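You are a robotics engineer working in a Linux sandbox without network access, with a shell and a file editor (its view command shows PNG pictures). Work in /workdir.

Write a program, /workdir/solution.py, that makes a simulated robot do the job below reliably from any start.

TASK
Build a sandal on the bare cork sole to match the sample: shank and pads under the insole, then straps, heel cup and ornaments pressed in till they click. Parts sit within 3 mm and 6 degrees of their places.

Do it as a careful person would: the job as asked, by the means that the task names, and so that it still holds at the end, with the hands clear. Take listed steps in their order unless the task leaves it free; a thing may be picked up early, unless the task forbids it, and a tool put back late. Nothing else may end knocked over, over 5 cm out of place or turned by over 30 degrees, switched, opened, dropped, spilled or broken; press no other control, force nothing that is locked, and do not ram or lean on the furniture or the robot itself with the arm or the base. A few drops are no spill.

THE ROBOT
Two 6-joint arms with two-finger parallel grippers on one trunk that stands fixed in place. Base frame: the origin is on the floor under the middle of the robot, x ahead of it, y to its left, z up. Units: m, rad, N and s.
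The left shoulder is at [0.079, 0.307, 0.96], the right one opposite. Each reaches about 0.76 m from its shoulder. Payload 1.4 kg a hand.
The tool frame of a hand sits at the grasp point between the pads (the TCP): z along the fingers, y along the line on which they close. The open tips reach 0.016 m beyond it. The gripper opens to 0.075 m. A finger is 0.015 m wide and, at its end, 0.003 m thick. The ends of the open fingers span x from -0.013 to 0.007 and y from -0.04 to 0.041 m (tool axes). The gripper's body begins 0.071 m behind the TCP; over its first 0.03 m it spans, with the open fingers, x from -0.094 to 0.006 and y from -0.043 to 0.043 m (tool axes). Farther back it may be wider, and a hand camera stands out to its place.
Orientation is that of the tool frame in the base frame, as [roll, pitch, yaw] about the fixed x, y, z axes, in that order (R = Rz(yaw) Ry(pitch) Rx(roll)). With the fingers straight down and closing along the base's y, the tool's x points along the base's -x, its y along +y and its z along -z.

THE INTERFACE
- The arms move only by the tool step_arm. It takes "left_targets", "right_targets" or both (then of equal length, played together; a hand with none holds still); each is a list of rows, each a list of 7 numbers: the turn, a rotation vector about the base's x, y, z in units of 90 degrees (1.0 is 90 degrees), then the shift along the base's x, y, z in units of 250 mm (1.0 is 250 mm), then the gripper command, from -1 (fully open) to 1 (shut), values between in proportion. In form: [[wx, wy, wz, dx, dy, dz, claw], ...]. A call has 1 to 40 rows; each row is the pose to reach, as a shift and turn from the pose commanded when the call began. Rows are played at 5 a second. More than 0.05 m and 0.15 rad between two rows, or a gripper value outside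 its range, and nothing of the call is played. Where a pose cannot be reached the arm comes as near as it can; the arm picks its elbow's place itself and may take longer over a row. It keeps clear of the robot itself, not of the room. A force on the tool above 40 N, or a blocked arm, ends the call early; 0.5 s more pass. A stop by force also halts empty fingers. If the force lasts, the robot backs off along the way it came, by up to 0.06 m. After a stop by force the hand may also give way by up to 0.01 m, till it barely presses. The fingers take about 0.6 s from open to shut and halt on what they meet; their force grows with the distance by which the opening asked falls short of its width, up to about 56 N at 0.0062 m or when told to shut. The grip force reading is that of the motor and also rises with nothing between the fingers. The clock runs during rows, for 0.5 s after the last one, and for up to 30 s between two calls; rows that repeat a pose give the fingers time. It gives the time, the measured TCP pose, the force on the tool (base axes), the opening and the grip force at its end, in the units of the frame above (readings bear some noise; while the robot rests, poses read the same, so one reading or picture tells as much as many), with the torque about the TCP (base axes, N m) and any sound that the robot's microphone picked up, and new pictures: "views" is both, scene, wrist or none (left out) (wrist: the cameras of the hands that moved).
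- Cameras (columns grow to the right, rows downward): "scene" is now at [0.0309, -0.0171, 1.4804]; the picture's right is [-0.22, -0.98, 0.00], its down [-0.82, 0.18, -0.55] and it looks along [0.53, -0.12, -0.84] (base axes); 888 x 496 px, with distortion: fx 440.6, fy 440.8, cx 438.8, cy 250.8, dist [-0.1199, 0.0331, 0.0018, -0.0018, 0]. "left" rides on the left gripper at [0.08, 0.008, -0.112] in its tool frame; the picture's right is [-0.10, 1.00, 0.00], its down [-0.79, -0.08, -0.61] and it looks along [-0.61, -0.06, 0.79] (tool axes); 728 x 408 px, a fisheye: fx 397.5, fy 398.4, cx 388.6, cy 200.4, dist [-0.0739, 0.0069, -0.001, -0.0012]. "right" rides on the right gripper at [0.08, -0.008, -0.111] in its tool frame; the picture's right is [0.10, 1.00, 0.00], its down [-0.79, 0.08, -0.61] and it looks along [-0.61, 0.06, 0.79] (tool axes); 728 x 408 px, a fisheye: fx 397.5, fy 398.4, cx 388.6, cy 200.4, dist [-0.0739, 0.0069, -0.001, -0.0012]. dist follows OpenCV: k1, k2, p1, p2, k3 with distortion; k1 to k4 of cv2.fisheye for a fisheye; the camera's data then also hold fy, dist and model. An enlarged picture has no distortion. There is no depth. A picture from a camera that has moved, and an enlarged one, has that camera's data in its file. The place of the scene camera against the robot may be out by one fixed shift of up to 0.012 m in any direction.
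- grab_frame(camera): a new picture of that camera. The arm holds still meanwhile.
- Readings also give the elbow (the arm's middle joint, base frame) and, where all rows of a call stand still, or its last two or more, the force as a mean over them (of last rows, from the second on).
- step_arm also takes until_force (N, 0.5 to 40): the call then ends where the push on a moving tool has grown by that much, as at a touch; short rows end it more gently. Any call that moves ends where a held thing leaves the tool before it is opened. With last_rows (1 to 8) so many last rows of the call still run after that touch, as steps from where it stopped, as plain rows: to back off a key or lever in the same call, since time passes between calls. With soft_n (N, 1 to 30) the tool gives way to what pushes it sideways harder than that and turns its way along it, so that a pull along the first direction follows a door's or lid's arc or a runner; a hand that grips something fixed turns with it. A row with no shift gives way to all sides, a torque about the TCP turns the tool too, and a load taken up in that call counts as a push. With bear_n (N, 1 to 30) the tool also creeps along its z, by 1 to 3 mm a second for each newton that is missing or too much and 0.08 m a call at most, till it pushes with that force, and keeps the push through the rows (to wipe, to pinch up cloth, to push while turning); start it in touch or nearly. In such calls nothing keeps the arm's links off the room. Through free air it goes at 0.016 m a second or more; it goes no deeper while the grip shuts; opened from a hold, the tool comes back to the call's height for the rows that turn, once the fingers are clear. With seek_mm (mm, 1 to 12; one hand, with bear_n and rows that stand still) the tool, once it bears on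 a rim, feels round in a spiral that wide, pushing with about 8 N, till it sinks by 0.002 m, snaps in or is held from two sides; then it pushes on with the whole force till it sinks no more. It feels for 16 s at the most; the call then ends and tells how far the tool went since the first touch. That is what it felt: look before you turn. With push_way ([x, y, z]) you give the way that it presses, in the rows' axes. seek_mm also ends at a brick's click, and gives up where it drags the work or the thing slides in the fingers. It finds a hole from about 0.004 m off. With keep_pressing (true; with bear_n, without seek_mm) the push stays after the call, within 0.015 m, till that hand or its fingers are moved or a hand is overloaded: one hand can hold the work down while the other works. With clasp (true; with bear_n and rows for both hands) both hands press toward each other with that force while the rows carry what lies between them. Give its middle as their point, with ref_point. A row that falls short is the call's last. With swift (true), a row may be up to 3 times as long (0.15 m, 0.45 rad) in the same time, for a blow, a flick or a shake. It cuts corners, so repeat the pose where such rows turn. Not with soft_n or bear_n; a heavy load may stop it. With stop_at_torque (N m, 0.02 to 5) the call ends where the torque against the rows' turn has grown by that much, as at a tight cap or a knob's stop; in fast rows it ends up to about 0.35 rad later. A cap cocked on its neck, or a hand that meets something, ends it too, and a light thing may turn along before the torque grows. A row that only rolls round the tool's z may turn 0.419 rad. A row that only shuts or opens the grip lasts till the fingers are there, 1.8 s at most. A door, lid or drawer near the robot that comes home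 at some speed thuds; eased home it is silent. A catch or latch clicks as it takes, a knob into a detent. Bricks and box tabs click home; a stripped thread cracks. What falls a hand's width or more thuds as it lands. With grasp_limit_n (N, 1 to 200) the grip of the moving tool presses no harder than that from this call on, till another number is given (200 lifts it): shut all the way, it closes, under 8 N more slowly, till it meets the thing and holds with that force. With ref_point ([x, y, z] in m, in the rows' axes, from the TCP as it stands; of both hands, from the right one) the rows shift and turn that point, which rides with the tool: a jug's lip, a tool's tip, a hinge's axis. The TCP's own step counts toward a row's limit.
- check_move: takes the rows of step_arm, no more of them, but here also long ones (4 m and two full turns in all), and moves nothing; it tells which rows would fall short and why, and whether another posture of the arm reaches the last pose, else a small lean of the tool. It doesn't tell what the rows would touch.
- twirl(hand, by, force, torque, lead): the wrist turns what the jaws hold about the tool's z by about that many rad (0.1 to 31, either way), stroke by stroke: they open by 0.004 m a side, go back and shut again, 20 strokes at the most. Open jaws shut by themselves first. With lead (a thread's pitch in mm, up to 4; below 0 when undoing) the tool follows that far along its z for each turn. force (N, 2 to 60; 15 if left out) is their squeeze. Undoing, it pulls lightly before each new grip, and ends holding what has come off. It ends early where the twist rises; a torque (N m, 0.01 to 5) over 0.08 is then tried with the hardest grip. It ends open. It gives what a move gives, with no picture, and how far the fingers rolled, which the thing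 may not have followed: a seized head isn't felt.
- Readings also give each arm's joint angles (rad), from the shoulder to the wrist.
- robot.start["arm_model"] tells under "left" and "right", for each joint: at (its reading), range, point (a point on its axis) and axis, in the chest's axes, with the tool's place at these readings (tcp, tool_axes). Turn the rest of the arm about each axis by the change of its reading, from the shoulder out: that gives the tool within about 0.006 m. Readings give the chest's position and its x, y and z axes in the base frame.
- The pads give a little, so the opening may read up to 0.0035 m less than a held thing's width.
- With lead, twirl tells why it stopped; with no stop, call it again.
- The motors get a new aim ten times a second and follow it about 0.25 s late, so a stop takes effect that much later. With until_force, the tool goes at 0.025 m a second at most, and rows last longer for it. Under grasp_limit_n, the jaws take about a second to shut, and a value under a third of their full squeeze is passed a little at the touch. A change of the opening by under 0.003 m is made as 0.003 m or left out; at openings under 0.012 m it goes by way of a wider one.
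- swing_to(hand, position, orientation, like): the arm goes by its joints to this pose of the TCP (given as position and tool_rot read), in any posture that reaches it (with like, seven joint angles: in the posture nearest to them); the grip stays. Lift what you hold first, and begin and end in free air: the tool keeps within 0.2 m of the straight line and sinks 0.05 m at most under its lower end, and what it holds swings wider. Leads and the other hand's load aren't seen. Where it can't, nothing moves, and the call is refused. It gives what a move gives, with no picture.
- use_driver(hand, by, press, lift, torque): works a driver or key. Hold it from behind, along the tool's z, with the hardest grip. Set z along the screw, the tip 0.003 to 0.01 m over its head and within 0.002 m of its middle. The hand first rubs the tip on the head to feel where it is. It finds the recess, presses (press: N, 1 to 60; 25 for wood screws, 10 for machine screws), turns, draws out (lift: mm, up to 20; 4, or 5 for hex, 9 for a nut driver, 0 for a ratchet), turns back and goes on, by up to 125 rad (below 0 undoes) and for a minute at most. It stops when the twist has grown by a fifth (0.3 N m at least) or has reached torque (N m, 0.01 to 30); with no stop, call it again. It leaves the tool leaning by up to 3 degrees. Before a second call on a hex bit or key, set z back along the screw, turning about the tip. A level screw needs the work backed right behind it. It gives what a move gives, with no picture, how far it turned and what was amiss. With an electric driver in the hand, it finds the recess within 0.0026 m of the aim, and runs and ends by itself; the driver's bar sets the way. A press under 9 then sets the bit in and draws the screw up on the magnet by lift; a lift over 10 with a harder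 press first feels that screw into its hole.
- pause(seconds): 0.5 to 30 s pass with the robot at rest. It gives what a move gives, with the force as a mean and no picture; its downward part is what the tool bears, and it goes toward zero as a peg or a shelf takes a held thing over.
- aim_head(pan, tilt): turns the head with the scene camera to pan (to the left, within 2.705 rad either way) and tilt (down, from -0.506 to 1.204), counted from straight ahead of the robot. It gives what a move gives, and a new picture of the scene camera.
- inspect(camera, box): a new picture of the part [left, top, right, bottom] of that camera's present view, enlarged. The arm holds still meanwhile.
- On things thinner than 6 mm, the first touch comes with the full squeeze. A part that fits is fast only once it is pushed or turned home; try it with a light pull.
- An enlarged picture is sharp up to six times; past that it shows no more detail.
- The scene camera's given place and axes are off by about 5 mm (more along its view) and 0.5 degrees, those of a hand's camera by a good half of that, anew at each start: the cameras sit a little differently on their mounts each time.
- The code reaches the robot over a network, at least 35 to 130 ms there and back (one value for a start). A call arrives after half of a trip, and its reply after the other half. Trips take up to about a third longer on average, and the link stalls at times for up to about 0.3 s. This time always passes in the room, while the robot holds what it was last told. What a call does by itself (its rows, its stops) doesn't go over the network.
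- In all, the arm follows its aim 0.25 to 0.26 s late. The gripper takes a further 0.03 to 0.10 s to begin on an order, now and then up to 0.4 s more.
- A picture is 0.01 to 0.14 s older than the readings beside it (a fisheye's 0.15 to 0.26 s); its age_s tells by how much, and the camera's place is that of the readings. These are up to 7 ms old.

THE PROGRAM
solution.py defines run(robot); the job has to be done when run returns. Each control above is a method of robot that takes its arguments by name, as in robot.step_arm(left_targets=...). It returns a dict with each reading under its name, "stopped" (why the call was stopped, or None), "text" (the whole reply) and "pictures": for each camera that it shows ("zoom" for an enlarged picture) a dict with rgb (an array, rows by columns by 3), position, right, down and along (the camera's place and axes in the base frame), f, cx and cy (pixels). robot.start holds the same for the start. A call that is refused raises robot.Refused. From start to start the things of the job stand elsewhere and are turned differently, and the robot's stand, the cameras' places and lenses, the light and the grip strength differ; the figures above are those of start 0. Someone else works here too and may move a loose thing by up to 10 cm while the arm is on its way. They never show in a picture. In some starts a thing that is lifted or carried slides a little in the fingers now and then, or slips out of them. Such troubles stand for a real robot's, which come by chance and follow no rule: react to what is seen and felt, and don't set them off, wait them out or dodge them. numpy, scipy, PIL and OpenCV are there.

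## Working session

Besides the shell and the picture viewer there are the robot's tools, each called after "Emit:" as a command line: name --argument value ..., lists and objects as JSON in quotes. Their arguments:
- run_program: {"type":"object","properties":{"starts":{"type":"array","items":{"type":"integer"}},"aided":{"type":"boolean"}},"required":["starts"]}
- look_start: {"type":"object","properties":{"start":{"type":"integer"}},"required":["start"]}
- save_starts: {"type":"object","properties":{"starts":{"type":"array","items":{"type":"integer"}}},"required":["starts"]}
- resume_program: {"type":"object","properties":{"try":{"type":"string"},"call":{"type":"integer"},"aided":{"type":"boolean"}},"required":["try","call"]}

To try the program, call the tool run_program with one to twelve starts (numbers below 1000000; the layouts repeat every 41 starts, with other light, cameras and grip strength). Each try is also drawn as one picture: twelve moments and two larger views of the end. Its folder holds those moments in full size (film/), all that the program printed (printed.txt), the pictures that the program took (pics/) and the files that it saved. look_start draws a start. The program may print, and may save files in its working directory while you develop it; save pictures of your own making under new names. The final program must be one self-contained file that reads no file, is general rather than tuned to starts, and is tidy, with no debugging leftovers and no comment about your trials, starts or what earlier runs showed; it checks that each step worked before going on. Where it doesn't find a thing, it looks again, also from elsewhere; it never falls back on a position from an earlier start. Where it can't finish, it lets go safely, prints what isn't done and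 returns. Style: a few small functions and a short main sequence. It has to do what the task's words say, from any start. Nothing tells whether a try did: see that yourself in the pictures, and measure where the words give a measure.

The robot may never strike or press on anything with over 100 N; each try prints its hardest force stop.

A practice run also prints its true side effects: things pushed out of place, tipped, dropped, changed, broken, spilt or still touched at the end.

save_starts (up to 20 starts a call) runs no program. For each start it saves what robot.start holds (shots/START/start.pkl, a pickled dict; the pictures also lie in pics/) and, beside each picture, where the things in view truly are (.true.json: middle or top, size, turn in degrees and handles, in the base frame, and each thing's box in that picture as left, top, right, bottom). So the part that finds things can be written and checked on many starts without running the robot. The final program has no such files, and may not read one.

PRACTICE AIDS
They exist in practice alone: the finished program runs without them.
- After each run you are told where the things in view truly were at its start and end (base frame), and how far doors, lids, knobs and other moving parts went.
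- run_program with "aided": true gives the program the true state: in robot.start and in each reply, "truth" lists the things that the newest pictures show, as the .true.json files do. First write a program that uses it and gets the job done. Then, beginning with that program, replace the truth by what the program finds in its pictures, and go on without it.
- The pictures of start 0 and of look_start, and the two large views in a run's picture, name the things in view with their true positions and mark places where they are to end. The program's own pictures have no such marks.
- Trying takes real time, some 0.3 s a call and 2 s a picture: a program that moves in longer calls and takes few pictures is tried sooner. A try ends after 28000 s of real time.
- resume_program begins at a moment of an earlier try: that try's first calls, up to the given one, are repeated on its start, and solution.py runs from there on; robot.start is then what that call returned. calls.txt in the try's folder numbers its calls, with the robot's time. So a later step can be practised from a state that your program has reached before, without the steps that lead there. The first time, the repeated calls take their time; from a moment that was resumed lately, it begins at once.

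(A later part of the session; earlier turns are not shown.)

```bash
cd /workdir && cat src/70_bench.py src/80_work.py
```

```text
# ---------------------------------------------------------------- the bench

class Bench:
    """The hands, and what is known of where things are."""

    def __init__(self, robot):
        self.rig = Rig(robot)
        self.hands = [Hand(self.rig, side) for side in ("left", "right")]
        self.table, self.poses, self.built = None, {}, ()
        self.correction = np.eye(4)

    def solid(self, name):
        return sandal(self.built) if name == "sole" else SOLIDS[name]

    def things(self, *without):
        return [(self.solid(name), T) for name, T in self.poses.items() if name not in without]

    def room(self, *without):
        sunk = {name: shift(0, 0, -0.002 if name in ("block", "rest", "stand") else 0) @ T for name, T in self.poses.items()}
        return Room(self.table, [(self.solid(name), T) for name, T in sunk.items() if name not in without])

    def in_view(self, hand, *without):
        """What the hand's camera may see besides these things."""
        near = [(solid, T) for solid, T in self.things(*without) if np.linalg.norm(T[:3, 3] - hand.tool[:3, 3]) < 0.35]
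        held = [(SOLIDS[hand.held], hand.tool @ hand.hold)] if hand.held and hand.held not in without else []
        return near + held + [(fingers(round(hand.width, 1)), hand.tool)]

    def park(self, hand):
        goal = TUCKED + [1.1 * hand.outward, 0, 0, 0, 0, 0]
        if np.abs(hand.joints - goal).max() > 0.1:
            hand.go(*(route(hand, goal, self.room()) if self.poses else [np.r_[hand.joints[0], goal[1:]], goal]))

    def travel(self, hand, goal):
        """Takes a hand to these joint positions, with the other out of the way."""
        self.park(self.hands[hand is self.hands[0]])
        load = apply(hand.hold, few(SOLIDS[hand.held].skin[0])) if hand.held else None
        hand.go(*route(hand, goal, self.room(), load))


def overview(bench):
    """The table as seen from straight above, put together from enlarged pictures of the head's camera."""
    for hand in bench.hands:
        bench.park(hand)
    lens = bench.rig("aim_head", pan=0.0, tilt=1.0)["pictures"]["scene"]
    shots = []
    for xs, ys in itertools.product(((0.12, 0.34), (0.33, 0.57), (0.56, 0.9)), ((-0.72, -0.23), (-0.24, 0.24), (0.23, 0.72))):
        corners = np.array(list(itertools.product(xs, ys, [TABLE_Z])))
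        pixels = np.clip(raw_pixels(lens, apply(inv(Picture(lens).T), corners)), 0, lens["rgb"].shape[1::-1])
        box = np.r_[pixels.min(0), pixels.max(0)].astype(int).tolist()
        shots.append(bench.rig("inspect", camera="scene", box=box)["pictures"]["zoom"])
    return top_view(shots)


def loose(bench):
    return [name for name in SEATS if name not in bench.built]


def note(bench, found):
    """Takes down the poses of things that were found, and of the supports that some of them lie on."""
    for name, T in found.items():
        if perched(name, T):
            bench.poses[name] = T
            continue
        bench.poses[name] = T = settled(name, T)
        if name in SUPPORTS and T[2, 3] > TABLE_Z + 0.006 and name != "buckle":
            bench.poses.setdefault(SUPPORTS[name][0], raised(T, -SUPPORTS[name][1]))


def wanted(bench):
    """The solids of all things that should be on the table."""
    held = [hand.held for hand in bench.hands]
    return {name: bench.solid(name) for name in ("sole", "sample", "stand", "sign", *loose(bench)) if name not in held}


def survey(bench):
    """Finds what the head's camera shows; what has not moved keeps the place that is known for it."""
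    view = overview(bench)
    if bench.table is None:
        bench.table = find_table(view)
    back = inv(bench.correction)
    found = Finder(view, bench.table + back[:2, 3]).search(wanted(bench), {name: back @ T for name, T in bench.poses.items()})
    for name, T in found.items():
        T = settled(name, bench.correction @ T)
        if name not in bench.poses or unseated(name, T, bench.poses[name]) > 0.015:
            note(bench, {name: T})


def scan(bench, spot):
    """Looks down on a spot with a hand's camera for things that are missing, also on top of others."""
    room = bench.room()
    ways = [(unit(spot - (hand.forward(joints) @ hand.mount)[:3, 3])[2], hand, joints)
            for hand in bench.hands for joints in viewpoints(hand, room, spot, 0.25, 0.33, 0.12)]
    if ways:
        _, hand, joints = min(ways, key=lambda way: way[0])
        hand.opening = OPEN
        bench.travel(hand, joints)
        picture = hand.look(spot + level(oblong(0.3, 0.3), 0))
        review(bench, hand, picture, list(bench.poses), 0.025)
        missing = {name: solid for name, solid in wanted(bench).items() if name not in bench.poses}
        found = Finder(picture, bench.table, bench.in_view(hand)).search(missing, {})
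        trace("scan", spot * 100, {n: (middle_of(n, T) * 1e3).round() for n, T in found.items()})
        note(bench, found)


def fit_mount(hand, views):
    """Corrects the place of the hand's camera by where it shows the fingers: views are pictures with their openings."""
    T, info = np.eye(4), belief(np.eye(4), hand.mount, [0.002] * 3 + [0.005] * 3)
    for reach in (30, 20, 12, 8, 5, 3, 3):
        H, g = info.copy(), info @ gap(np.eye(4), T)
        for picture, width in views:
            picture = picture.placed(hand.mount)
            outline = Outline(picture, fingers(round(width, 1)), T)
            J, (offset, power) = slopes(picture, outline, T), outline.measure(picture, reach)
            w = np.clip(power / 0.6, 0, 1) ** 2 * ~outline.plain * (outline.points[:, 2] > -0.025) * min(1, outline.spacing / 12)
            w /= (1 + (offset / (0.5 * reach)) ** 2) ** 2 / (0.25 * reach) ** -2
            H, g = H + J.T @ (w[:, None] * J), g + J.T @ (w * offset)
        T = nudged(T, np.linalg.solve(H, g))
    hand.mount = inv(T) @ hand.mount


def fit_offsets(bench, sightings, guess):
    """Joint offsets and the sole's pose that agree with all sightings: hand, joint readings, sole in the camera's frame."""
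    def sole(x):
        return shift(*x[12:14], 0) @ guess @ pose(turn(2, x[14]))

    def errors(x):
        offsets = dict(zip(bench.hands, x[:12].reshape(2, 6)))
        gaps = [gap(hand.forward(joints + offsets[hand]) @ hand.mount @ seen, sole(x)) for hand, joints, seen in sightings]
        return np.r_[np.ravel(gaps / np.array([0.001, 0.001, 0.001, 0.005, 0.005, 0.003])), x / np.repeat([0.03, 0.008, 0.02], [12, 2, 1])]

    x = least_squares(errors, np.zeros(15), loss="soft_l1", f_scale=2).x
    bench.hands[0].offsets, bench.hands[1].offsets = x[:12].reshape(2, 6)
    bench.poses["sole"] = sole(x)
    return errors(x)


def calibrate(bench):
    """Each hand looks at the sole and its own fingers from several sides, to learn where it truly is."""
    guess, sightings = bench.poses["sole"], []
    top = guess @ shift(0, 0, TOP * MM)
    for hand in bench.hands:
        spots = viewpoints(hand, bench.room(), top[:3, 3], 0.2, 0.34, 0.09)
        apart, views = hand.forward(spots)[:, 2, 3].copy(), []
        for opening in (75, 20, 60, 35, 50, 75):
            hand.opening, goal = opening, spots[apart.argmax()]
            apart = np.minimum(apart if views else np.inf, np.linalg.norm((spots - goal) * [1.5, 1, 1, 1, 1, 0.5], axis=1))
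            bench.travel(hand, goal)
            points = np.r_[apply(bench.poses["sole"], SOLIDS["sole"].points), apply(hand.tool, fingers(opening).points)]
            picture, T = hand.look(points), bench.poses["sole"]
            others = bench.in_view(hand, "sole")
            start = swung(picture, bench.solid("sole"), T, 0.05, others[-1:])
            fit = Fit([(picture, others[-1:])], bench.solid("sole"), T, belief(T, picture.T, [0.02] * 3 + [0.06] * 3),
                      (30, 24, 16, 12, 8, 5, 3, 3), start, 900)
            views.append((picture, hand.width))
            trace("calibration", hand, picture, bench.solid("sole"), fit, T, others[-1:])
            if fit.quality > 0.5:
                sightings.append((hand, hand.joints - hand.offsets, inv(picture.T) @ fit.T))
                fit_offsets(bench, sightings, guess)
        fit_mount(hand, views)
        if sum(seen[0] is hand for seen in sightings) < 3:
            raise Trouble("a hand's camera does not make out the sole")
    trace("residuals", fit_offsets(bench, sightings, guess)[:-15].reshape(-1, 6).std(0))
    moved_by = shift(bench.poses["sole"][:3, 3] - guess[:3, 3])
    bench.poses.update({name: moved_by @ T for name, T in bench.poses.items() if name != "sole"})
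    bench.table, bench.correction = bench.table + moved_by[:2, 3], moved_by @ bench.correction


def trace(*what):
    pass


def reaches(picture, T, first):
    """Ever shorter distances (pixels) over which to look for edges near a pose, from so many millimetres down."""
    return np.maximum(np.geomspace(first, 0.5, 5) * MM * picture.scale(T[:3, 3]), 3)


def best_fit(fits, enough=0.85):
    """The first of these fits that is good enough, or else the best; a later one has to be clearly better."""
    best = None
    for fit in fits:
        best = fit if best is None or fit.quality > best.quality + 0.05 else best
        if best.quality > enough:
            break
    return best


def refit(bench, hand, picture, name, reach, upset=False):
    """Fits a thing that lies within reach (metres) of its known place to a hand's picture; it may also have been upset."""
    solid, known, others = bench.solid(name), bench.poses[name], bench.in_view(hand, name)
    middle, eye, aloft = middle_of(name, known), picture.T[:3, 3], perched(name, known)
    height = 0.005 if aloft else 0.002
    weights = np.array([reach, reach, 2 * height]) ** -2

    def fits(T, ranges):
        ray = middle_of(name, swung(picture, solid, T, reach, others[-1:])) - eye
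        ray *= (weights * ray) @ (middle_of(name, T) - eye) / ((weights * ray) @ ray)
        roll = 0.15 if aloft else 0.1 if name == "heel cup" or name in CARRIERS and T[2, 2] < 0.95 else 0.012
        prior = belief(T, shift(middle), [0.01, 0.01, height, roll, roll, 0.1])
        for far in ranges:
            start = shift(eye + far * ray - middle_of(name, T)) @ T
            yield Fit([(picture, others)], solid, T, prior, reaches(picture, T, 3.5), start)

    fit = best_fit(fits(known, (1, 0.96, 1.04)))
    if upset and fit.quality < 0.75 and (aloft or name in CARRIERS):
        floor = apply(known, solid.points)[:, 2].min() - TABLE_Z
        poses = [lying(name, tilt, *middle[:2], yaw, floor) for tilt in TILTS[name] for yaw in yaws_of(name, tilt, 20)] \
            if name in CARRIERS else []
        poses += [shift(middle) @ pose(prop) @ shift(-middle) @ known for prop in PROPS[1:] if aloft]
        fit = max(fit, *(next(fits(T, (1,))) for T in poses), key=lambda f: f.quality + 0.1 * (f is fit))
    trace(name, hand, picture, solid, fit, known, others)
    return fit


def review(bench, hand, picture, names, reach):
    """Corrects the places of those of these things that a hand's picture shows."""
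    for name in names:
        middle = middle_of(name, bench.poses[name])
        if name not in ("block", "rest") and picture.shows(middle) and np.linalg.norm(middle - picture.T[:3, 3]) < 0.38:
            fit = refit(bench, hand, picture, name, reach)
            if fit.quality > 0.65 and fit.seen > 100:
                note(bench, {name: fit.T})


def watch(bench, hand, name, reach, wide=False):
    """Looks at a loose part and notes where it is; a wide look notes its neighbours too."""
    points = apply(bench.poses[name], SOLIDS[name].points)
    margin = (0.09 if wide else reach) * np.array([[1, 0, 0], [-1, 0, 0], [0, 1, 0], [0, -1, 0]])
    picture = hand.look((few(points)[:, None] + margin).reshape(-1, 3))
    fit = refit(bench, hand, picture, name, reach, upset=True)
    if fit.quality < 0.55:
        raise Trouble(f"the {name} is not where it was")
    bench.poses[name] = fit.T
    if wide:
        review(bench, hand, picture, [other for other in bench.poses if other != name], reach)


# ---------------------------------------------------------------- taking and putting down

SQUEEZE = {"insole": 20, "heel pad": 20, "forefoot pad": 20}


def approach(bench, name, plan):
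    """Brings a hand close to the part and sees exactly where that lies. Gives the hand, the grasp and the tool's pose."""
    last = None
    for habit in (1, 4, 20, 40, 80, 80):
        hand, grasp, tool = plan.choose(bench.poses[name], bench.room(name), habit)
        off = gap(backed(tool, STANDOFF), hand.tool)
        if hand is last and np.linalg.norm(off[:3]) < 0.006 and np.linalg.norm(off[3:]) < 0.06:
            return hand, grasp, tool
        hand.opening = grasp.opening if hand is last else max(grasp.opening, 60)
        hovers, play = hand.inverse(np.array([backed(tool, by) for by in (STANDOFF, 0.05, 0.07, 0.09)]))
        clear = (play > 0.03) & (bench.room().clearance(hand, hovers, hand_balls(hand.opening))[0] > 0.01)
        bench.travel(hand, hovers[0 if hand is last else np.flatnonzero(clear).max(initial=0)])
        watch(bench, hand, name, 0.008 if hand is last else 0.025, wide=hand is not last)
        last = hand
    raise Trouble(f"the hand does not get to the {name}")


def held_points(hand):
    return apply(hand.tool @ hand.hold, few(SOLIDS[hand.held].points))


def check_hold(bench, hand, picture=None, spread=(0.001, 0.0003, 0.001, 0.01, 0.03, 0.01)):
    """Measures how the part sits between the fingers, where it may have slid."""
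    name, tool, picture = hand.held, hand.tool, picture or hand.look(held_points(hand))
    T, others, pads = tool @ hand.seen, bench.in_view(hand, hand.held), tool @ shift(0, 0, 0.012)

    def fits():
        slack = belief(T, pads, (0.004, 0.0005, 0.004, 0.04, 0.15, 0.04))
        rough = (Fit([(picture, others)], SOLIDS[name], T, slack, reaches(picture, tool, 5),
                     swung(picture, SOLIDS[name], T, reach, others[-1:])).T for reach in (0.002, 0.012))
        for guess in itertools.chain([T], rough):
            yield Fit([(picture, others)], CLOSE_UP[name], guess, belief(guess, pads, spread), reaches(picture, tool, 2), count=800)

    fit = best_fit(fits())
    trace("hold " + name, hand, picture, CLOSE_UP[name], fit, T, others)
    if fit.quality < 0.5:
        raise Trouble(f"the {name} is not held as it should be")
    if np.linalg.norm(middle_of(name, fit.T) - middle_of(name, T)) > 1.5 * MM:
        hand.range = None
    hand.seen = inv(tool) @ fit.T


def pick(bench, name, plan):
    hand, grasp, tool = approach(bench, name, plan)
    hand.opening = grasp.opening
    hand.reach(backed(tool, 0.02), tool)
    for _ in range(3):
        off = gap(tool, hand.tool)
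        trace("at grasp", off * 1000)
        if abs(off[2]) < 1.1 * MM and np.linalg.norm(off[:3]) < 2.5 * MM:
            break
        hand.reach(tool)
    hand.grip(0, grasp_limit_n=SQUEEZE.get(name, 30))
    hand.held, hand.grasp, hand.range = name, grasp, None
    hand.seen = shift((inv(hand.tool) @ tool)[:3, 3] * [1, 0, 1]) @ inv(grasp.T)
    trace("gripped", name, hand.width, grasp.width, hand.reading("finger_force"))
    place = bench.poses.pop(name)
    hand.reach(raised(tool, 0.025))
    try:
        check_hold(bench, hand, spread=(0.001, 0.0005, 0.001, 0.04, 0.04, 0.04))
    except Trouble:
        hand.reach(raised(tool, 0.002), free=False)
        let_go(hand)
        bench.poses[name] = place
        raise
    return hand


def let_go(hand):
    """Opens the fingers and draws them back; gives the pose at which the part was left."""
    T, tool = hand.tool @ hand.hold, hand.tool
    hand.push(tool, T[:3, 3], 0 * UP, 1)
    hand.grip(max(hand.grasp.opening, 13))
    hand.held = None
    hand.reach(tool @ shift(0.008 * hand.grasp.away), tool @ shift(0.025 * hand.grasp.away))
    return T


def put_down(bench, hand, goal):
    name = hand.held
    bench.travel(hand, hand.inverse(raised(goal, 0.02) @ inv(hand.hold))[0])
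    with contextlib.suppress(Trouble):
        check_hold(bench, hand)
    hand.reach(raised(goal, 0.005) @ inv(hand.hold), raised(goal, -0.003) @ inv(hand.hold), free=False)
    trace("put down", gap(hand.tool @ hand.hold, goal) * 1000)
    bench.poses[name] = settled(name, let_go(hand))
```

```bash
cd /workdir && cat src/85_fit.py src/90_main.py; cat dev/harness.py; cat full.sh sum.sh tr.sh
```

```text
# ---------------------------------------------------------------- fitting the parts

DEPTHS = {**dict.fromkeys(SEATS, TAB), **{name: pocket[3] for name, pocket in POCKETS.items()}, "insole": TOP - FLOOR, **PINS}
BESIDE = {"heel pad": (0, 20, 9), "forefoot pad": (0, -20, 9), "small stud": (6, 0, 5.4), "buckle": (0, 5, 3.6), "large stud": (0, 7, 5.6)}
SEARCH = [(0, 0), (0, 0), (1, 0), (-1, 0), (0, 0), (0, 1), (0, -1), (1.8, 0), (0, 0), (-1.8, 0), (0, 1.8), (0, -1.8)]
FORCES = (12, 19, 24, 28, 32, 35)
SHOULDER, WRIST_JOINTS = np.array([0, 1, 0, 0, 0, 0]), np.array([0, 0, 0, 1, 1, 1])


def look_at_seat(bench, hand, name):
    T = bench.poses["sole"] @ SEATS[name]
    around = np.array(list(itertools.product((-0.05, 0.05), (-0.05, 0.05), (0.005,))))
    return hand.look(np.r_[apply(T, np.r_[around, few(SOLIDS[name].points)]), hand.tool[None, :3, 3]])


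def sight_seat(bench, hand, picture, name):
    """Measures the sole in a picture, and gives the pose in which the part belongs."""
    T, solid, others = bench.poses["sole"], bench.solid("sole"), bench.in_view(hand, "sole")
    prior = belief(T, T @ SEATS[name], [0.004, 0.004, 0.002, 0.01, 0.01, 0.02])
    fit = Fit([(picture, others)], solid, T, prior, reaches(picture, T @ SEATS[name], 4), swung(picture, solid, T, 0.01, others[-2:]), 1500)
    trace("sole", hand, picture, solid, fit, T, others)
    if fit.quality < 0.45:
        raise Trouble("the sole is not where it was")
    bench.poses["sole"] = fit.T
    if name not in CARRIERS:
        return fit.T @ SEATS[name]
    T, solid = fit.T @ SEATS[CARRIERS[name]], CLOSE_UP[CARRIERS[name]]
    others.append((sandal(tuple(part for part in bench.built if part != CARRIERS[name])), fit.T))
    fit = Fit([(picture, others)], solid, T, [0.0004] * 3 + [0.015, 0.005, 0.01], reaches(picture, T, 2))
    trace("carrier", hand, picture, solid, fit, T, others)
    return fit.T @ inv(SEATS[CARRIERS[name]]) @ SEATS[name]


def sight_held(bench, hand):
    """Measures the held part and its seat in one picture."""
    picture = look_at_seat(bench, hand, hand.held)
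    check_hold(bench, hand, picture)
    return sight_seat(bench, hand, picture, hand.held)


def span_of(name):
    return 0 if name in ROUND else 0.007 if name == "buckle" else 0.8 * SOLIDS[name].high[:2].max()


def miss_of(name, off):
    """The farthest sideways shift of a part's mating points, for this gap between two poses."""
    return np.hypot(*off[:2]) + span_of(name) * abs(off[5])


def touch_off(bench, hand, twin):
    """Rests a small part beside its place: the height at which it bears tells how far it is from the camera."""
    name = hand.held
    aside = seat(*BESIDE[name])
    spot = sight_held(bench, hand) @ aside @ twin
    hover = hand.inverse(raised(spot, 0.006) @ inv(hand.hold))[0]
    hand.go(hover, pace=0.01)
    hand.go(hover - SHOULDER * 0.012 / hand.jacobian(hover, spot[:3, 3])[2, 1], pace=0.003, free=False)
    spot = sight_held(bench, hand) @ aside @ twin
    ray = middle_of(name, hand.tool @ hand.hold) - (hand.tool @ hand.mount)[:3, 3]
    hand.range = np.linalg.norm(ray) * (1 + gap(spot, hand.tool @ hand.hold)[2] / ray[2])
    trace("touch", gap(hand.tool @ hand.hold, spot) * [1e3, 1e3, 1e3, 57, 57, 57], "stretch", gap(hand.hold, hand.seen)[:3] * 1e3)
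    hand.go(hover, hand.inverse(raised(mouth_of(hand, spot @ inv(aside @ twin) @ twin), 0.006) @ inv(hand.hold))[0], pace=0.006)


def mouth_of(hand, seat_pose):
    """The pose at which the held part, or else the fingertips, come down on the rim of its place."""
    below = max(0, -apply(inv(hand.hold), tips(hand.width))[:, 2].min())
    return raised(seat_pose, DEPTHS[hand.held] * MM + below)


def line_up(bench, hand, twin):
    """Aims the held part with the wrist, so that the shoulder alone will lower it into its place. Gives that pose and step."""
    name = hand.held
    for tries in range(10):
        mouth = mouth_of(hand, sight_held(bench, hand) @ twin)
        joints, T = hand.joints, hand.tool @ hand.hold
        J, off = hand.jacobian(joints, T[:3, 3]), gap(mouth, T)
        weights = np.array([1, 1, 1, 0.01, 0.01, span_of(name) + 0.005])
        step = np.linalg.lstsq(J * (SHOULDER + WRIST_JOINTS) * weights[:, None], off * weights, rcond=None)[0]
        tilt, miss = np.hypot(*(off - J @ step)[3:5]), miss_of(name, off - J[:, 1] * off[2] / J[2, 1])
        trace("aim", off * [1e3, 1e3, 1e3, 57, 57, 57], f"miss {miss * 1e3:.1f} tilt {tilt * 57:.1f}")
        if not 1.5 * MM < -off[2] < 8 * MM or tilt * (span_of(name) + 0.03) > (1.2 + 0.1 * tries) * MM:
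            hand.go(hand.inverse(mouth @ inv(hand.hold))[0] + SHOULDER * 4.5 * MM / J[2, 1], pace=0.01)
        elif miss > (0.6 + 0.1 * tries) * MM:
            hand.go(joints + step * WRIST_JOINTS)
        else:
            return mouth, (off[2] - 3.5 * MM) / J[2, 1]
    raise Trouble(f"the {name} cannot be lined up")


def set_in(bench, hand, twin):
    """Lowers the held part into the mouth of its place, and tries again for as long as it lands beside that."""
    name = hand.held
    bench.travel(hand, hand.inverse(raised(mouth_of(hand, bench.poses["sole"] @ SEATS[name] @ twin), 0.012) @ inv(hand.hold))[0])
    for tries, (x, y) in enumerate(SEARCH):
        if tries % 4 == 0 and name in BESIDE:
            touch_off(bench, hand, twin)
        mouth, step = line_up(bench, hand, twin if name in INLAYS else twin @ seat(x, y, 0))
        hover = hand.joints
        hand.go(hover + SHOULDER * step, pace=0.002, free=False)
        if name not in INLAYS:
            trace("landed", gap(hand.tool @ hand.hold, mouth) * [1e3, 1e3, 1e3, 57, 57, 57])
            hand.push(raised(mouth, -0.002) @ inv(hand.hold), mouth[:3, 3], -5 * UP)
        mouth = mouth_of(hand, sight_seat(bench, hand, look_at_seat(bench, hand, name), name) @ twin)
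        off = gap(mouth, hand.tool @ hand.hold)
        trace("down", -off * [1e3, 1e3, 1e3, 57, 57, 57])
        if off[2] > 1.6 * MM or name in INLAYS and miss_of(name, off) < (0.9 + 0.1 * tries) * MM:
            return mouth
        hand.push(hand.tool, mouth[:3, 3], 0 * UP, 1)
        hand.go(hover, pace=0.004)
    raise Trouble(f"the {name} does not go in")


def bear_down(hand, tool, point, forces):
    """Presses on a point, harder and harder until there is a click."""
    before = hand.rig.snaps
    for force in forces:
        hand.push(tool, point, -force * UP, 3)
        trace("pressed", force, gap(hand.tool, tool) * [1e3, 1e3, 1e3, 57, 57, 57], hand.reading("ft_force"), hand.rig.snaps - before)
        if hand.rig.snaps > before:
            break
    hand.push(tool, point, -2 * UP, 3)


def tipped(name, T):
    """Poses of an inlay that has caught on one side of its hollow."""
    rise = DEPTHS[name] * MM / 2
    for way in turn(2, np.arange(8) * np.pi / 4)[:, 0]:
        slope = 3 * rise / np.ptp(apply(T, SOLIDS[name].points) @ way)
        yield nudged(T, np.r_[0.002 * way + rise * UP, slope * np.cross(way, UP)])


def sight_part(bench, hand, name, guess, twin):
    """Measures a part that was left in its place: gives its pose and its seat. Its range from the camera is in some doubt."""
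    guess, picture = inv(bench.poses["sole"]) @ guess, look_at_seat(bench, hand, name)
    bench.poses[name] = bench.poses["sole"] @ SEATS[name]
    seat_pose, solid, others = sight_seat(bench, hand, picture, name) @ twin, CLOSE_UP[name], bench.in_view(hand, name)

    def fitted(T, spread):
        prior = belief(T, T, spread * np.r_[1, 1, 1, 1 / solid.high[[1, 0]], 1 / solid.radius])
        return Fit([(picture, others)], solid, T, prior, reaches(picture, T, 2.5))

    fit = fitted(seat_pose, 0.0005)
    if fit.quality < 0.85:
        guesses = [seat_pose, bench.poses["sole"] @ guess, *(tipped(name, seat_pose) if name in INLAYS else ())]
        trace("home", fit.quality)
        fit = max(fit, *(fitted(T, 0.002) for T in guesses), key=lambda f: f.quality + 0.08 * (f is fit))
    trace("part " + name, hand, picture, solid, fit, seat_pose, others)
    if fit.quality < 0.5:
        raise Trouble(f"the {name} is not at its place")
    ray = unit(fit.T[:3, 3] - picture.T[:3, 3])
    bench.poses[name] = shift(ray * np.clip((seat_pose - fit.T)[:3, 3] @ ray, -0.005, 0.005)) @ fit.T
    return bench.poses[name], seat_pose


def fingertip_at(bench, hand, name, point, edge):
    """The best pose of the closed hand for pressing down on a point, so many mm toward the lower edge of its end."""
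    turns = [turn(2, yaw) @ turn(1, np.pi + lean) for yaw in np.radians(range(0, 360, 15)) for lean in np.radians(range(-45, 46, 5))]
    tools = np.array([pose(R, point - R @ [-edge * MM * np.clip(5 * R[2, 0], -1, 1), 0, 17.2 * MM]) for R in turns])
    costs = posture_costs(hand, bench.room(name), raised(tools, 0.012), 0) + 2 * np.abs(tools[:, 2, 0])
    costs += 0.5 * np.abs(hand.inverse(tools)[0] - hand.joints).max(1)
    if np.isinf(costs.min()):
        raise Trouble("there is no room for a fingertip")
    return tools[costs.argmin()]


def press_home(bench, hand, name):
    """Presses on the top of a part with the closed fingertips."""
    top = shift(0, 0, SOLIDS[name].high[2])
    point = (bench.poses["sole"] @ SEATS[name] @ top)[:3, 3]
    tool, hand.opening = shift(-point) @ fingertip_at(bench, hand, name, point, 4.5), 0
    bench.travel(hand, hand.inverse(shift(point + 0.014 * UP) @ tool)[0])
    point = (sight_seat(bench, hand, look_at_seat(bench, hand, name), name) @ top)[:3, 3]
    tool = shift(point) @ tool
    hand.reach(raised(tool, 0.006))
    trace("over", gap(hand.tool, tool) * 1e3, tool[2, :3])
    hand.reach(raised(tool, -0.002), free=False)
    bear_down(hand, tool, point, FORCES)
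    hand.reach(raised(tool, 0.01), raised(tool, 0.025))


def stroke(bench, hand, name, T, seat_pose):
    """Presses on an inlay with the closed fingertips and draws it toward its place."""
    top, way = apply(T, np.array([[0, 0, SOLIDS[name].high[2]]]))[0], ((seat_pose - T)[:3, 3] + 0.01 * T[:3, 2]) * [1, 1, 0]
    back, tool = hand.joints, fingertip_at(bench, hand, name, top, 7.7)
    hand.grip(0)
    hand.reach(raised(tool, 0.02), raised(tool, 0.006))
    hand.reach(raised(tool, -0.003), free=False)
    start = hand.tool
    for drag in (0.8, 1.3, 1.7, 2.1):
        hand.push(shift(way - 0.002 * UP) @ start, top, drag * unit(way) - 2.5 * UP, 1)
        trace("stroke", drag, (hand.tool - start)[:3, 3] * 1e3)
        if (hand.tool - start)[:3, 3] @ unit(way) > np.linalg.norm(way) + 1.5 * MM:
            break
    hand.push(hand.tool, top, -6 * UP)
    hand.push(hand.tool, top, 0 * UP, 1)
    hand.go(hand.inverse(raised(hand.tool, 0.012))[0], back, pace=0.02)


def fit_in(bench, hand, twin):
    """Puts the held part into its place, and sees that it sits there and, unless it is an inlay, has clicked."""
    name, snaps = hand.held, bench.rig.snaps
    try:
        mouth = set_in(bench, hand, twin)
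        if name not in INLAYS and bench.rig.snaps == snaps:
            hand.grip(0, grasp_limit_n=30 if name in ARCHES else 45)
            middle = mouth @ seat(0, CUP_MIDDLE if name == "heel cup" else 0, 0)
            bear_down(hand, raised(mouth, -DEPTHS[name] * MM) @ inv(hand.hold), middle[:3, 3], FORCES[:5])
    except Trouble:
        if bench.rig.snaps == snaps:
            raise
    T = let_go(hand)
    for _ in range(6 if name in INLAYS else 4):
        if name not in INLAYS and bench.rig.snaps > snaps:
            return
        T, seat_pose = sight_part(bench, hand, name, T, twin)
        trace("unseated", unseated(name, T, seat_pose) * 1e3)
        if name in INLAYS and unseated(name, T, seat_pose) < 1.8 * MM:
            return
        if name in INLAYS:
            stroke(bench, hand, name, T, seat_pose)
        elif unseated(name, T, seat_pose) < 0.008 and name != "heel cup":
            press_home(bench, hand, name)
        else:
            break
    raise Trouble(f"the {name} does not sit right")


def install(bench, name):
    """Takes a part to its place, by way of the table if it has to be turned or handed over."""
    plan = Plan(bench.hands, name, bench.poses["sole"] @ SEATS[name], bench.room(name))
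    for _ in range(5):
        hand = pick(bench, name, plan)
        goal, seated = plan.goal(hand, inv(hand.hold), hand.grasp.opening, hand.grasp.final)
        if seated:
            fit_in(bench, hand, inv(plan.seats[0]) @ goal)
            bench.built += (name,)
            bench.poses.pop(name, None)
            trace("built", name)
            return
        put_down(bench, hand, goal)
    raise Trouble(f"the {name} cannot be brought to its place")


# ---------------------------------------------------------------- the job

def locate(bench, name, near=None, overall=True):
    """Finds a thing: close to where it was last, then from the head, then all over the table with the hands' cameras."""
    if near is not None and name not in bench.poses:
        scan(bench, np.r_[np.clip(near[:2, 3], bench.table[0] + 0.05, bench.table[1] - 0.05), TABLE_Z])
    if overall and name not in bench.poses:
        survey(bench)
    grid = [np.r_[bench.table[0] + (x, y), TABLE_Z] for y in np.linspace(0.14, 1.06, 6) for x in (0.1, 0.3)]
    neighbour = bench.poses.get(SUPPORTS.get(name, ("stand",))[0]) if near is None else near
    for spot in sorted(grid, key=lambda spot: 0 if neighbour is None else np.linalg.norm(spot - neighbour[:3, 3])):
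        if name not in bench.poses:
            scan(bench, spot)
    if name not in bench.poses:
        raise Trouble(f"the {name} is nowhere to be seen")


def free_hands(bench):
    """Puts down whatever is still held."""
    for hand in bench.hands:
        name = hand.held
        if name:
            try:
                hand.grip(0)
                if hand.width > 1:
                    hand.reach(raised(hand.tool, 0.015))
                    survey(bench)
                    plan = Plan(bench.hands, name, bench.poses["sole"] @ SEATS[name], bench.room())
                    put_down(bench, hand, plan.goal(hand, inv(hand.hold), hand.grasp.opening, False)[0])
            except MISHAPS as trouble:
                print(f"{name}: {trouble}")
        if hand.held:
            bench.poses[name] = hand.tool @ hand.hold
            with contextlib.suppress(Trouble):
                let_go(hand)


def build(bench, name):
    """Installs one part, and starts on it afresh after any mishap."""
    last = None
    for tries in range(8):
        try:
            locate(bench, name, last, overall=tries % 3 != 2)
            return install(bench, name)
        except MISHAPS as trouble:
            print(f"{name}: {trouble}")
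            trace("TROUBLE", trouble)
            if "nowhere" in str(trouble) and tries > 1:
                break
            free_hands(bench)
            last = bench.poses.pop(name, last)
    raise Trouble(f"the {name} could not be fitted")


def prepare(bench):
    """Learns where the table and all things are, and where the hands truly are."""
    for hand in bench.hands:
        hand.synchronise()
    survey(bench)
    locate(bench, "sole")
    calibrate(bench)
    for name in wanted(bench):
        with contextlib.suppress(Trouble):
            locate(bench, name, overall=False)


def run(robot):
    bench = Bench(robot)
    try:
        prepare(bench)
        for name in SEATS:
            build(bench, name)
    except MISHAPS as trouble:
        print(f"Stopped: {trouble}. Not fitted: {', '.join(loose(bench))}.")
    for hand in bench.hands:
        with contextlib.suppress(*MISHAPS):
            bench.park(hand)
import sys,time,pickle,os; sys.path[:0]=['/workdir','/workdir/dev']
import sol
from sol import *
from logrig import Logged
np.set_printoptions(precision=1,suppress=True,linewidth=200)
U=np.array([1e3]*3+[57.3]*3)
class H:
    def __init__(s,robot):
        s.R=Logged(robot); s.out=open('trace.txt','w'); s.fits=[]; s.t0=time.time(); sol.trace=s.trace; s.bench=None; s.current=None
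    def say(s,*a):
        with np.printoptions(precision=1,suppress=True): print(f'[{len(s.R.log)-1}]',*a,flush=True,file=s.out)
    def trace(s,what,*a):
        if a and isinstance(a[0],Hand) and len(a)>3 and isinstance(a[3],Fit):
            hand,p,solid,fit,T=a[:5]; others=a[5] if len(a)>5 else ()
            o=Outline(p,solid,fit.T,others,700); im=(255*(p.rgb/255.)**.7).astype(np.uint8)
            if len(o.points):
                off,pw=o.measure(p,3)
                for x,u,b in zip(o.pixels,off,pw): cv2.circle(im,tuple((x*16).astype(int)),16,(0,255,0) if abs(u)<1.5 and b>.3 else (255,0,255),-1,cv2.LINE_AA,4)
            n=len(s.R.log)-1; cv2.imwrite(f'f{n:04d}_{what.replace(" ","_")}.jpg',im[...,::-1])
            s.fits.append((n,what,{k:v for k,v in p.__dict__.items() if k not in('rgb','blurs')},fit.T,T,hand.tool,hand.width)); pickle.dump(s.fits,open('fits.pkl','wb'))
            s.say(what,hand.side[0],f'q {fit.quality:.2f} n {fit.seen}',gap(fit.T,T)*U)
        elif what=='built': s.say('BUILT',*a,s.true_seat(a[0])); s.check(a[0])
        elif what in('touch','down','aim','pressed'): s.say(what,*a,s.true_seat(s.current,what!='pressed'))
        elif what=='gripped': s.current=a[0]; s.say(what,*a)
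        else: s.say(what,*a)
    def true_seat(s,name,mouth=False):
        from tf import TRUE
        tr=s.truth()
        if 'cork sole' not in tr: return ''
        k=[x for kk,x in tr.items() if kk.startswith(TRUE.get(name,name))]
        if not k: return ''
        S=lying('sole',0,*tr['cork sole']['centre'][:2],np.radians(tr['cork sole']['yaw']))
        return f"TRUE {((np.array(k[0]['centre'])-middle_of(name,S@SEATS[name]))*1e3-UP*DEPTHS[name]*mouth).round(1)} yaw {(k[0]['yaw']-tr['cork sole']['yaw']+90)%180-90} tilt {k[0]['tilt']}"
    def check(s,tag=''):
        b=s.bench; st=dict(table=b.table,poses=b.poses,built=b.built,correction=b.correction,hands=[{k:v for k,v in h.__dict__.items() if k!='rig'} for h in b.hands])
        n=len(s.R.log)-1; pickle.dump(st,open(f'state{n}.pkl','wb')); s.say('CHECKPOINT',tag,'t',b.rig.readings['time_s'],'wall',round(time.time()-s.t0))
    def restore(s,path):
        st=pickle.load(open(path,'rb')); b=s.bench=Bench.__new__(Bench); b.rig=Rig(s.R); b.hands=[]
        for d in st.pop('hands'):
            d.pop('hold',None); h=Hand.__new__(Hand); h.__dict__.update(d); h.rig=b.rig; b.hands.append(h)
        b.__dict__.update(st); return b
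    def truth(s):
        d={}
        for e in s.R.log:
            for t in e.get('truth') or []: d[t['name']]=t
        return d
    def compare(s):
        from tf import TRUE
        np.set_printoptions(precision=1)
        tr=s.truth(); out=[]
        for n,T in s.bench.poses.items():
            k=[x for kk,x in tr.items() if kk.startswith(TRUE.get(n,n))]
            if k: out.append(f"{n[:6]} {(middle_of(n,T)-k[0]['centre'])*1e3}")
        s.say(' '.join(out))

def full(robot):
    h=H(robot); B=sol.Bench
    def bench(r): h.bench=B(r); return h.bench
    sol.Bench=bench; cal=sol.calibrate
    def calibrate(b): cal(b); h.compare(); h.check('calibrated')
    sol.calibrate=calibrate
    try: sol.run(h.R)
    finally:
        for n in SEATS: h.say('END',n,h.true_seat(n))
        h.say('WALL',round(time.time()-h.t0)); h.R.save()
cd /workdir; python3 build.py; cat > solution.py <<'F'
import sys; sys.path[:0]=['/workdir','/workdir/dev']
from harness import full
def run(robot): full(robot)
F
#!/bin/bash
# summary of runs with prefix $1
for d in /workdir/runs/$1*; do echo "== $(basename $d) $(grep -h WALL $d/trace.txt) built $(grep -c BUILT $d/trace.txt) landings $(grep -c '] down' $d/trace.txt) picks $(grep -c gripped $d/trace.txt) strokes $(grep -c 'stroke 0.8' $d/trace.txt)"; grep -h -E "TROUBLE" $d/trace.txt | cut -c1-110 | head -${2:-8}; grep -h -E "\] END" $d/trace.txt | python3 -c "
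import sys,re
for l in sys.stdin:
    m=re.search(r'END (.*) TRUE \[(.*)\] yaw (.*) tilt (.*)',l)
    if not m: print('   ?',l.strip()); continue
    v=[float(x) for x in m[2].split()]
    if sum(x*x for x in v)**.5>2.6 or float(m[4])>3 or abs(float(m[3]))>3 and 'stud' not in m[1] and m[1]!='heel pad': print('   OFF',m[1],v,m[3],m[4],end=';')
print()"; done
#!/bin/bash
# tr.sh [run] : compact trace of a run
d=$(ls -d /workdir/runs/${1:-[0-9]}* | tail -1); echo $d; sed -E 's/ +/ /g; s/\[ /[/g; s/\. / /g; s/\.\]/]/g; s/-0 /0 /g' $d/trace.txt | cut -c1-170
```

```bash
cd /workdir && ./tr.sh 051_start5 | awk -F'[][]' '$2>=280 && $2<=440' | grep -v -E "^\[[0-9]+\] (sole|carrier|hold)" | cut -c1-150 | head -90
```

```text
[280] at grasp [0.4 0.1 2.9 -1.3 -3.9 -0.3]
[281] at grasp [0.8 -0.6 -0.8 0.1 2.1 -1.4]
[282] gripped wide strap 3.2 4.640952970703972 31.6
[287] put down [1 -0.3 0.1 -5.8 2.1 -2.5]
[292] wide strap r q 0.97 n 308 [-2.1 -2.6 -0.6 -0.1 0.7 0.1]
[292] stand r q 0.83 n 396 [-2.6 0.3 0.2 -0.7 -0.1 -0.1]
[292] small stud r q 0.95 n 374 [5.3 5.5 -2.5 -0.1 0 -0.2]
[294] wide strap r q 0.85 n 306 [-0.4 -0.1 1.2 -0.1 -0.1 -0.1]
[295] at grasp [1.1 -1.3 0.2 -3 -5.5 -0.6]
[296] gripped wide strap 33.599999999999994 33.900001999962086 30.6
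[300] aim [-0.1 0.1 -6.7 0.1 -5.2 -0.3] miss 2.9 tilt 5.5 TRUE [2.4 0.1 6.4] yaw 0.0 tilt 1
[302] aim [-0.8 0.6 -5.7 -0.7 -0.3 -0.1] miss 2.1 tilt 1.0 TRUE [0.4 -0.9 5.4] yaw 0.0 tilt 6
[304] aim [-0.8 0.5 -5.8 -0.8 -0.3 -0.1] miss 2.1 tilt 1.1 TRUE [0.4 0.1 5.4] yaw 0.0 tilt 6
[306] aim [-1 0.3 -5.8 -0.8 -0.3 0.1] miss 1.8 tilt 1.1 TRUE [0.4 0.1 5.4] yaw 0.0 tilt 6
[308] aim [-1.6 -0.3 -5.9 -0.9 -0.2 -0.1] miss 1.0 tilt 1.1 TRUE [0.4 0.1 5.4] yaw 0.0 tilt 7
[310] aim [-1.9 -0.5 -6 -1 -0.2 -0.1] miss 0.7 tilt 1.2 TRUE [1.4 0.1 5.4] yaw 0.0 tilt 7
[311] landed [2.7 0.2 5.1 0.9 0.3 0 ]
[313] down [8 1.2 2.5 0.9 -1.2 -0.1] TRUE [4.4 1.1 2.4] yaw 0.0 tilt 2
[316] aim [2.7 -1.6 -5.9 -0.7 -5 0 ] miss 5.0 tilt 4.7 TRUE [-1.6 2.1 5.4] yaw 0.0 tilt 1
[318] aim [-3.9 -2.2 -5.1 -0.2 -0.4 0.1] miss 2.4 tilt 1.4 TRUE [3.4 3.1 5.4] yaw 0.0 tilt 7
[320] aim [-4 -2.3 -6.2 -0.6 1.1 -0.2] miss 2.2 tilt 0.1 TRUE [2.4 3.1 6.4] yaw 0.0 tilt 8
[322] aim [-4 -1.8 -6.2 -0.5 1.1 0.4] miss 2.1 tilt 0.1 TRUE [2.4 2.1 6.4] yaw 0.0 tilt 8
[324] aim [-3.6 -1.9 -6.2 -0.5 1 0 ] miss 1.5 tilt 0.1 TRUE [2.4 2.1 6.4] yaw 0.0 tilt 8
[326] aim [-2.2 -1 -6 -0.3 0.7 0.1] miss 0.1 tilt 0.1 TRUE [1.4 1.1 6.4] yaw 0.0 tilt 8
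[327] landed [1.9 1.1 5.4 0.2 -0.5 -0.1]
[329] down [2.4 1 5.4 0.2 -0.6 0 ] TRUE [1.4 1.1 6.4] yaw 0.0 tilt 7
[332] aim [-0.6 -0.9 -5.5 -0.2 -0.1 0 ] miss 1.4 tilt 0.5 TRUE [0.4 1.1 6.4] yaw 0.0 tilt 7
[334] aim [-0.7 -0.5 -5.7 0 -0.1 -0.3] miss 1.7 tilt 0.6 TRUE [1.4 1.1 6.4] yaw 1.0 tilt 7
[336] aim [-2.7 -0.3 -6 0 0.2 0.1] miss 0.9 tilt 0.6 TRUE [1.4 1.1 6.4] yaw 0.0 tilt 7
[338] aim [-0.9 -1.2 -5.5 -0.2 0 -0.1] miss 1.2 tilt 0.5 TRUE [1.4 2.1 6.4] yaw 0.0 tilt 7
[340] aim [-2.7 -1.8 -5.9 -0.3 0.3 0 ] miss 1.0 tilt 0.5 TRUE [2.4 2.1 6.4] yaw 0.0 tilt 7
[341] landed [2.1 1.1 4.8 0.3 0.1 0.1]
[343] down [4.7 1.5 4.5 0.3 -0.4 0 ] TRUE [3.4 2.1 5.4] yaw 0.0 tilt 6
[346] aim [-1.7 -0.3 -5.2 -0.1 -0.4 -0.3] miss 0.8 tilt 0.9 TRUE [-0.6 1.1 4.4] yaw 0.0 tilt 5
[348] aim [-2.3 -1.8 -5.4 -0.5 -0.3 0 ] miss 0.9 tilt 1.0 TRUE [0.4 2.1 5.4] yaw 0.0 tilt 5
[350] aim [-0.2 0 -4.8 -0.1 -0.7 0 ] miss 1.9 tilt 1.0 TRUE [-1.6 0.1 4.4] yaw 0.0 tilt 5
[352] aim [-2.7 -1.1 -5.4 -0.3 -0.1 0 ] miss 0.7 tilt 0.9 TRUE [0.4 1.1 5.4] yaw 0.0 tilt 5
[353] landed [2.4 1.1 4.9 0.3 0.2 0.1]
[355] down [5.5 1.3 3.2 0.4 -1 -0.1] TRUE [2.4 1.1 2.4] yaw 0.0 tilt 2
[358] aim [3.7 0.2 -4.7 0.1 -4.7 0 ] miss 5.6 tilt 4.3 TRUE [-2.6 0.1 4.4] yaw 0.0 tilt 1
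[360] aim [0.5 0.6 -3.3 -0.2 0.3 -0.1] miss 2.2 tilt 0.3 TRUE [-1.6 0.1 2.4] yaw 0.0 tilt 6
[362] aim [0.5 -0.2 -3.4 -0.4 0.3 -0.2] miss 2.0 tilt 0.3 TRUE [-1.6 1.1 3.4] yaw 0.0 tilt 6
[364] aim [0.5 -0.3 -3.4 -0.4 0.3 -0.2] miss 2.0 tilt 0.3 TRUE [-1.6 1.1 3.4] yaw 0.0 tilt 6
[366] aim [0.5 -0.2 -3.4 -0.4 0.3 0 ] miss 1.8 tilt 0.3 TRUE [-1.6 0.1 3.4] yaw 0.0 tilt 6
[368] aim [0.5 -0.3 -3.4 -0.5 0.2 -0.1] miss 1.9 tilt 0.3 TRUE [-1.6 1.1 3.4] yaw 0.0 tilt 6
[370] aim [0.5 -0.2 -3.4 -0.4 0.3 0.1] miss 1.9 tilt 0.3 TRUE [-1.6 0.1 3.4] yaw 0.0 tilt 6
[372] aim [0.6 -0.2 -3.5 -0.3 0.2 0 ] miss 2.0 tilt 0.2 TRUE [-1.6 0.1 3.4] yaw 0.0 tilt 6
[374] aim [0.5 0 -3.5 -0.3 0.3 -0.1] miss 2.0 tilt 0.2 TRUE [-1.6 0.1 3.4] yaw 0.0 tilt 6
[376] aim [0.5 0.1 -3.4 -0.3 0.2 0 ] miss 2.0 tilt 0.2 TRUE [-1.6 0.1 3.4] yaw 0.0 tilt 6
[377] TROUBLE the wide strap cannot be lined up
[385] instep strap r q 0.61 n 480 [-4.6 2 -0.4 0.2 0.7 0.4]
[385] large stud r q 0.96 n 416 [3.8 -1 0.9 -0.1 0 -0.3]
[385] small stud r q 0.83 n 380 [-2.8 3.7 -0.5 0 0 -0.2]
[385] scan [35.5 -39.7 74 ] {'wide strap': array([367., -362., 765])}
[387] wide strap r q 0.93 n 307 [1.2 -2.7 -0.9 -0.3 0.4 0.1]
[387] instep strap r q 0.89 n 342 [-1.9 0 -3.2 -0.5 0 0 ]
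[387] heel cup r q 0.94 n 263 [-1.1 0.1 -1.9 -1.9 0.4 0.8]
[387] large stud r q 0.97 n 383 [1.2 -2 -0.3 0.1 0 -0.5]
[387] small stud r q 0.98 n 287 [1.8 -1.9 -0.1 0 0 -0.1]
[389] wide strap r q 0.91 n 305 [1.4 0.6 1 0.1 0.1 -0.1]
[390] at grasp [0.2 1.2 0.1 3.7 2.4 -0.8]
[391] gripped wide strap 33.599999999999994 33.900001999962086 30.3
[395] aim [-2.1 -1 -12.4 -0.2 0.1 0.3] miss 2.8 tilt 1.0 TRUE [2.4 1.1 11.4] yaw 0.0 tilt 0
[397] aim [0.7 -0.2 -1.2 -0.2 -0.2 0.1] miss 1.2 tilt 0.2 TRUE [-0.6 1.1 0.4] yaw 0.0 tilt 0
[399] aim [-2.1 -1.5 -2.5 -0.1 0.8 -0.1] miss 1.6 tilt 0.4 TRUE [2.4 2.1 1.4] yaw 0.0 tilt 1
[401] aim [-2 -0.9 -2.4 -0.1 0.8 0.1] miss 1.2 tilt 0.3 TRUE [2.4 1.1 1.4] yaw 0.0 tilt 1
[403] aim [0.1 0.1 -2.3 0.1 0.2 0 ] miss 1.1 tilt 0.2 TRUE [0.4 0.1 2.4] yaw 0.0 tilt 1
[405] aim [-1.8 -0.7 -2.5 0 0.7 0 ] miss 0.9 tilt 0.3 TRUE [2.4 1.1 2.4] yaw 0.0 tilt 1
[406] landed [1 1.2 2.1 0 -0.5 0.1]
[408] down [1.2 0.5 1 0 -0.3 0 ] TRUE [1.4 1.1 0.4] yaw 0.0 tilt 1
[411] aim [-2.3 -1 -2.9 -0.1 0.9 0 ] miss 1.3 tilt 0.4 TRUE [2.4 1.1 2.4] yaw 0.0 tilt 1
[413] aim [0.5 0.1 -2.7 0 0.2 0 ] miss 1.7 tilt 0.1 TRUE [0.4 1.1 2.4] yaw 0.0 tilt 1
[415] aim [-3.1 -1.5 -3.1 -0.1 1.1 0 ] miss 2.1 tilt 0.4 TRUE [3.4 2.1 2.4] yaw 0.0 tilt 1
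[417] aim [-0.2 -0.2 -3.2 0 0.3 0 ] miss 1.1 tilt 0.2 TRUE [0.4 1.1 3.4] yaw 0.0 tilt 1
[419] aim [-2.2 -1.1 -5.2 0 0.8 0 ] miss 0.3 tilt 0.3 TRUE [2.4 2.1 4.4] yaw 0.0 tilt 1
[420] landed [3.4 1.5 2.4 -0.1 -0.6 -0.1]
[422] down [3.7 1.7 2.3 0.1 -0.7 -0.1] TRUE [3.4 2.1 1.4] yaw 0.0 tilt 1
[425] aim [-1.5 -1.1 -3.7 0 0.5 0 ] miss 0.5 tilt 0.3 TRUE [2.4 2.1 3.4] yaw 0.0 tilt 1
[426] landed [1.6 1.4 1.9 0 -0.3 0 ]
[428] down [2.9 1.3 2 -0.1 -0.3 0 ] TRUE [3.4 2.1 1.4] yaw 0.0 tilt 0
[431] aim [-3.1 -1.3 -3.6 -0.1 0.1 0 ] miss 1.9 tilt 0.7 TRUE [2.4 2.1 3.4] yaw 0.0 tilt 0
[433] aim [-2 -0.8 -3.5 0 -0.4 0 ] miss 0.7 tilt 0.9 TRUE [1.4 1.1 3.4] yaw 0.0 tilt 0
[434] landed [0.1 -0.3 -2.9 -0.3 1.1 0 ]
[436] down [-0.8 0 -7.6 0.1 0.3 0 ] TRUE [-0.6 0.1 -7.6] yaw 0.0 tilt 0
[438] pressed 12 [-0.6 -0.5 0.3 0.1 0.3 0 ] [2.2, 0.2, 13.5] 0 TRUE [-0.6 0.1 0.9] yaw 0.0 tilt 0
[439] pressed 19 [-1 -0.8 -0.7 0 0.5 0 ] [-1.4, 0.2, 16.6] 0 TRUE [-0.6 0.1 0.9] yaw 0.0 tilt 0
[440] pressed 24 [-1.1 -0.6 -2.3 0 0.5 0 ] [1.5, 0.6, 22.0] 1 TRUE [0.4 0.1 -0.1] yaw 0.0 tilt 0
```

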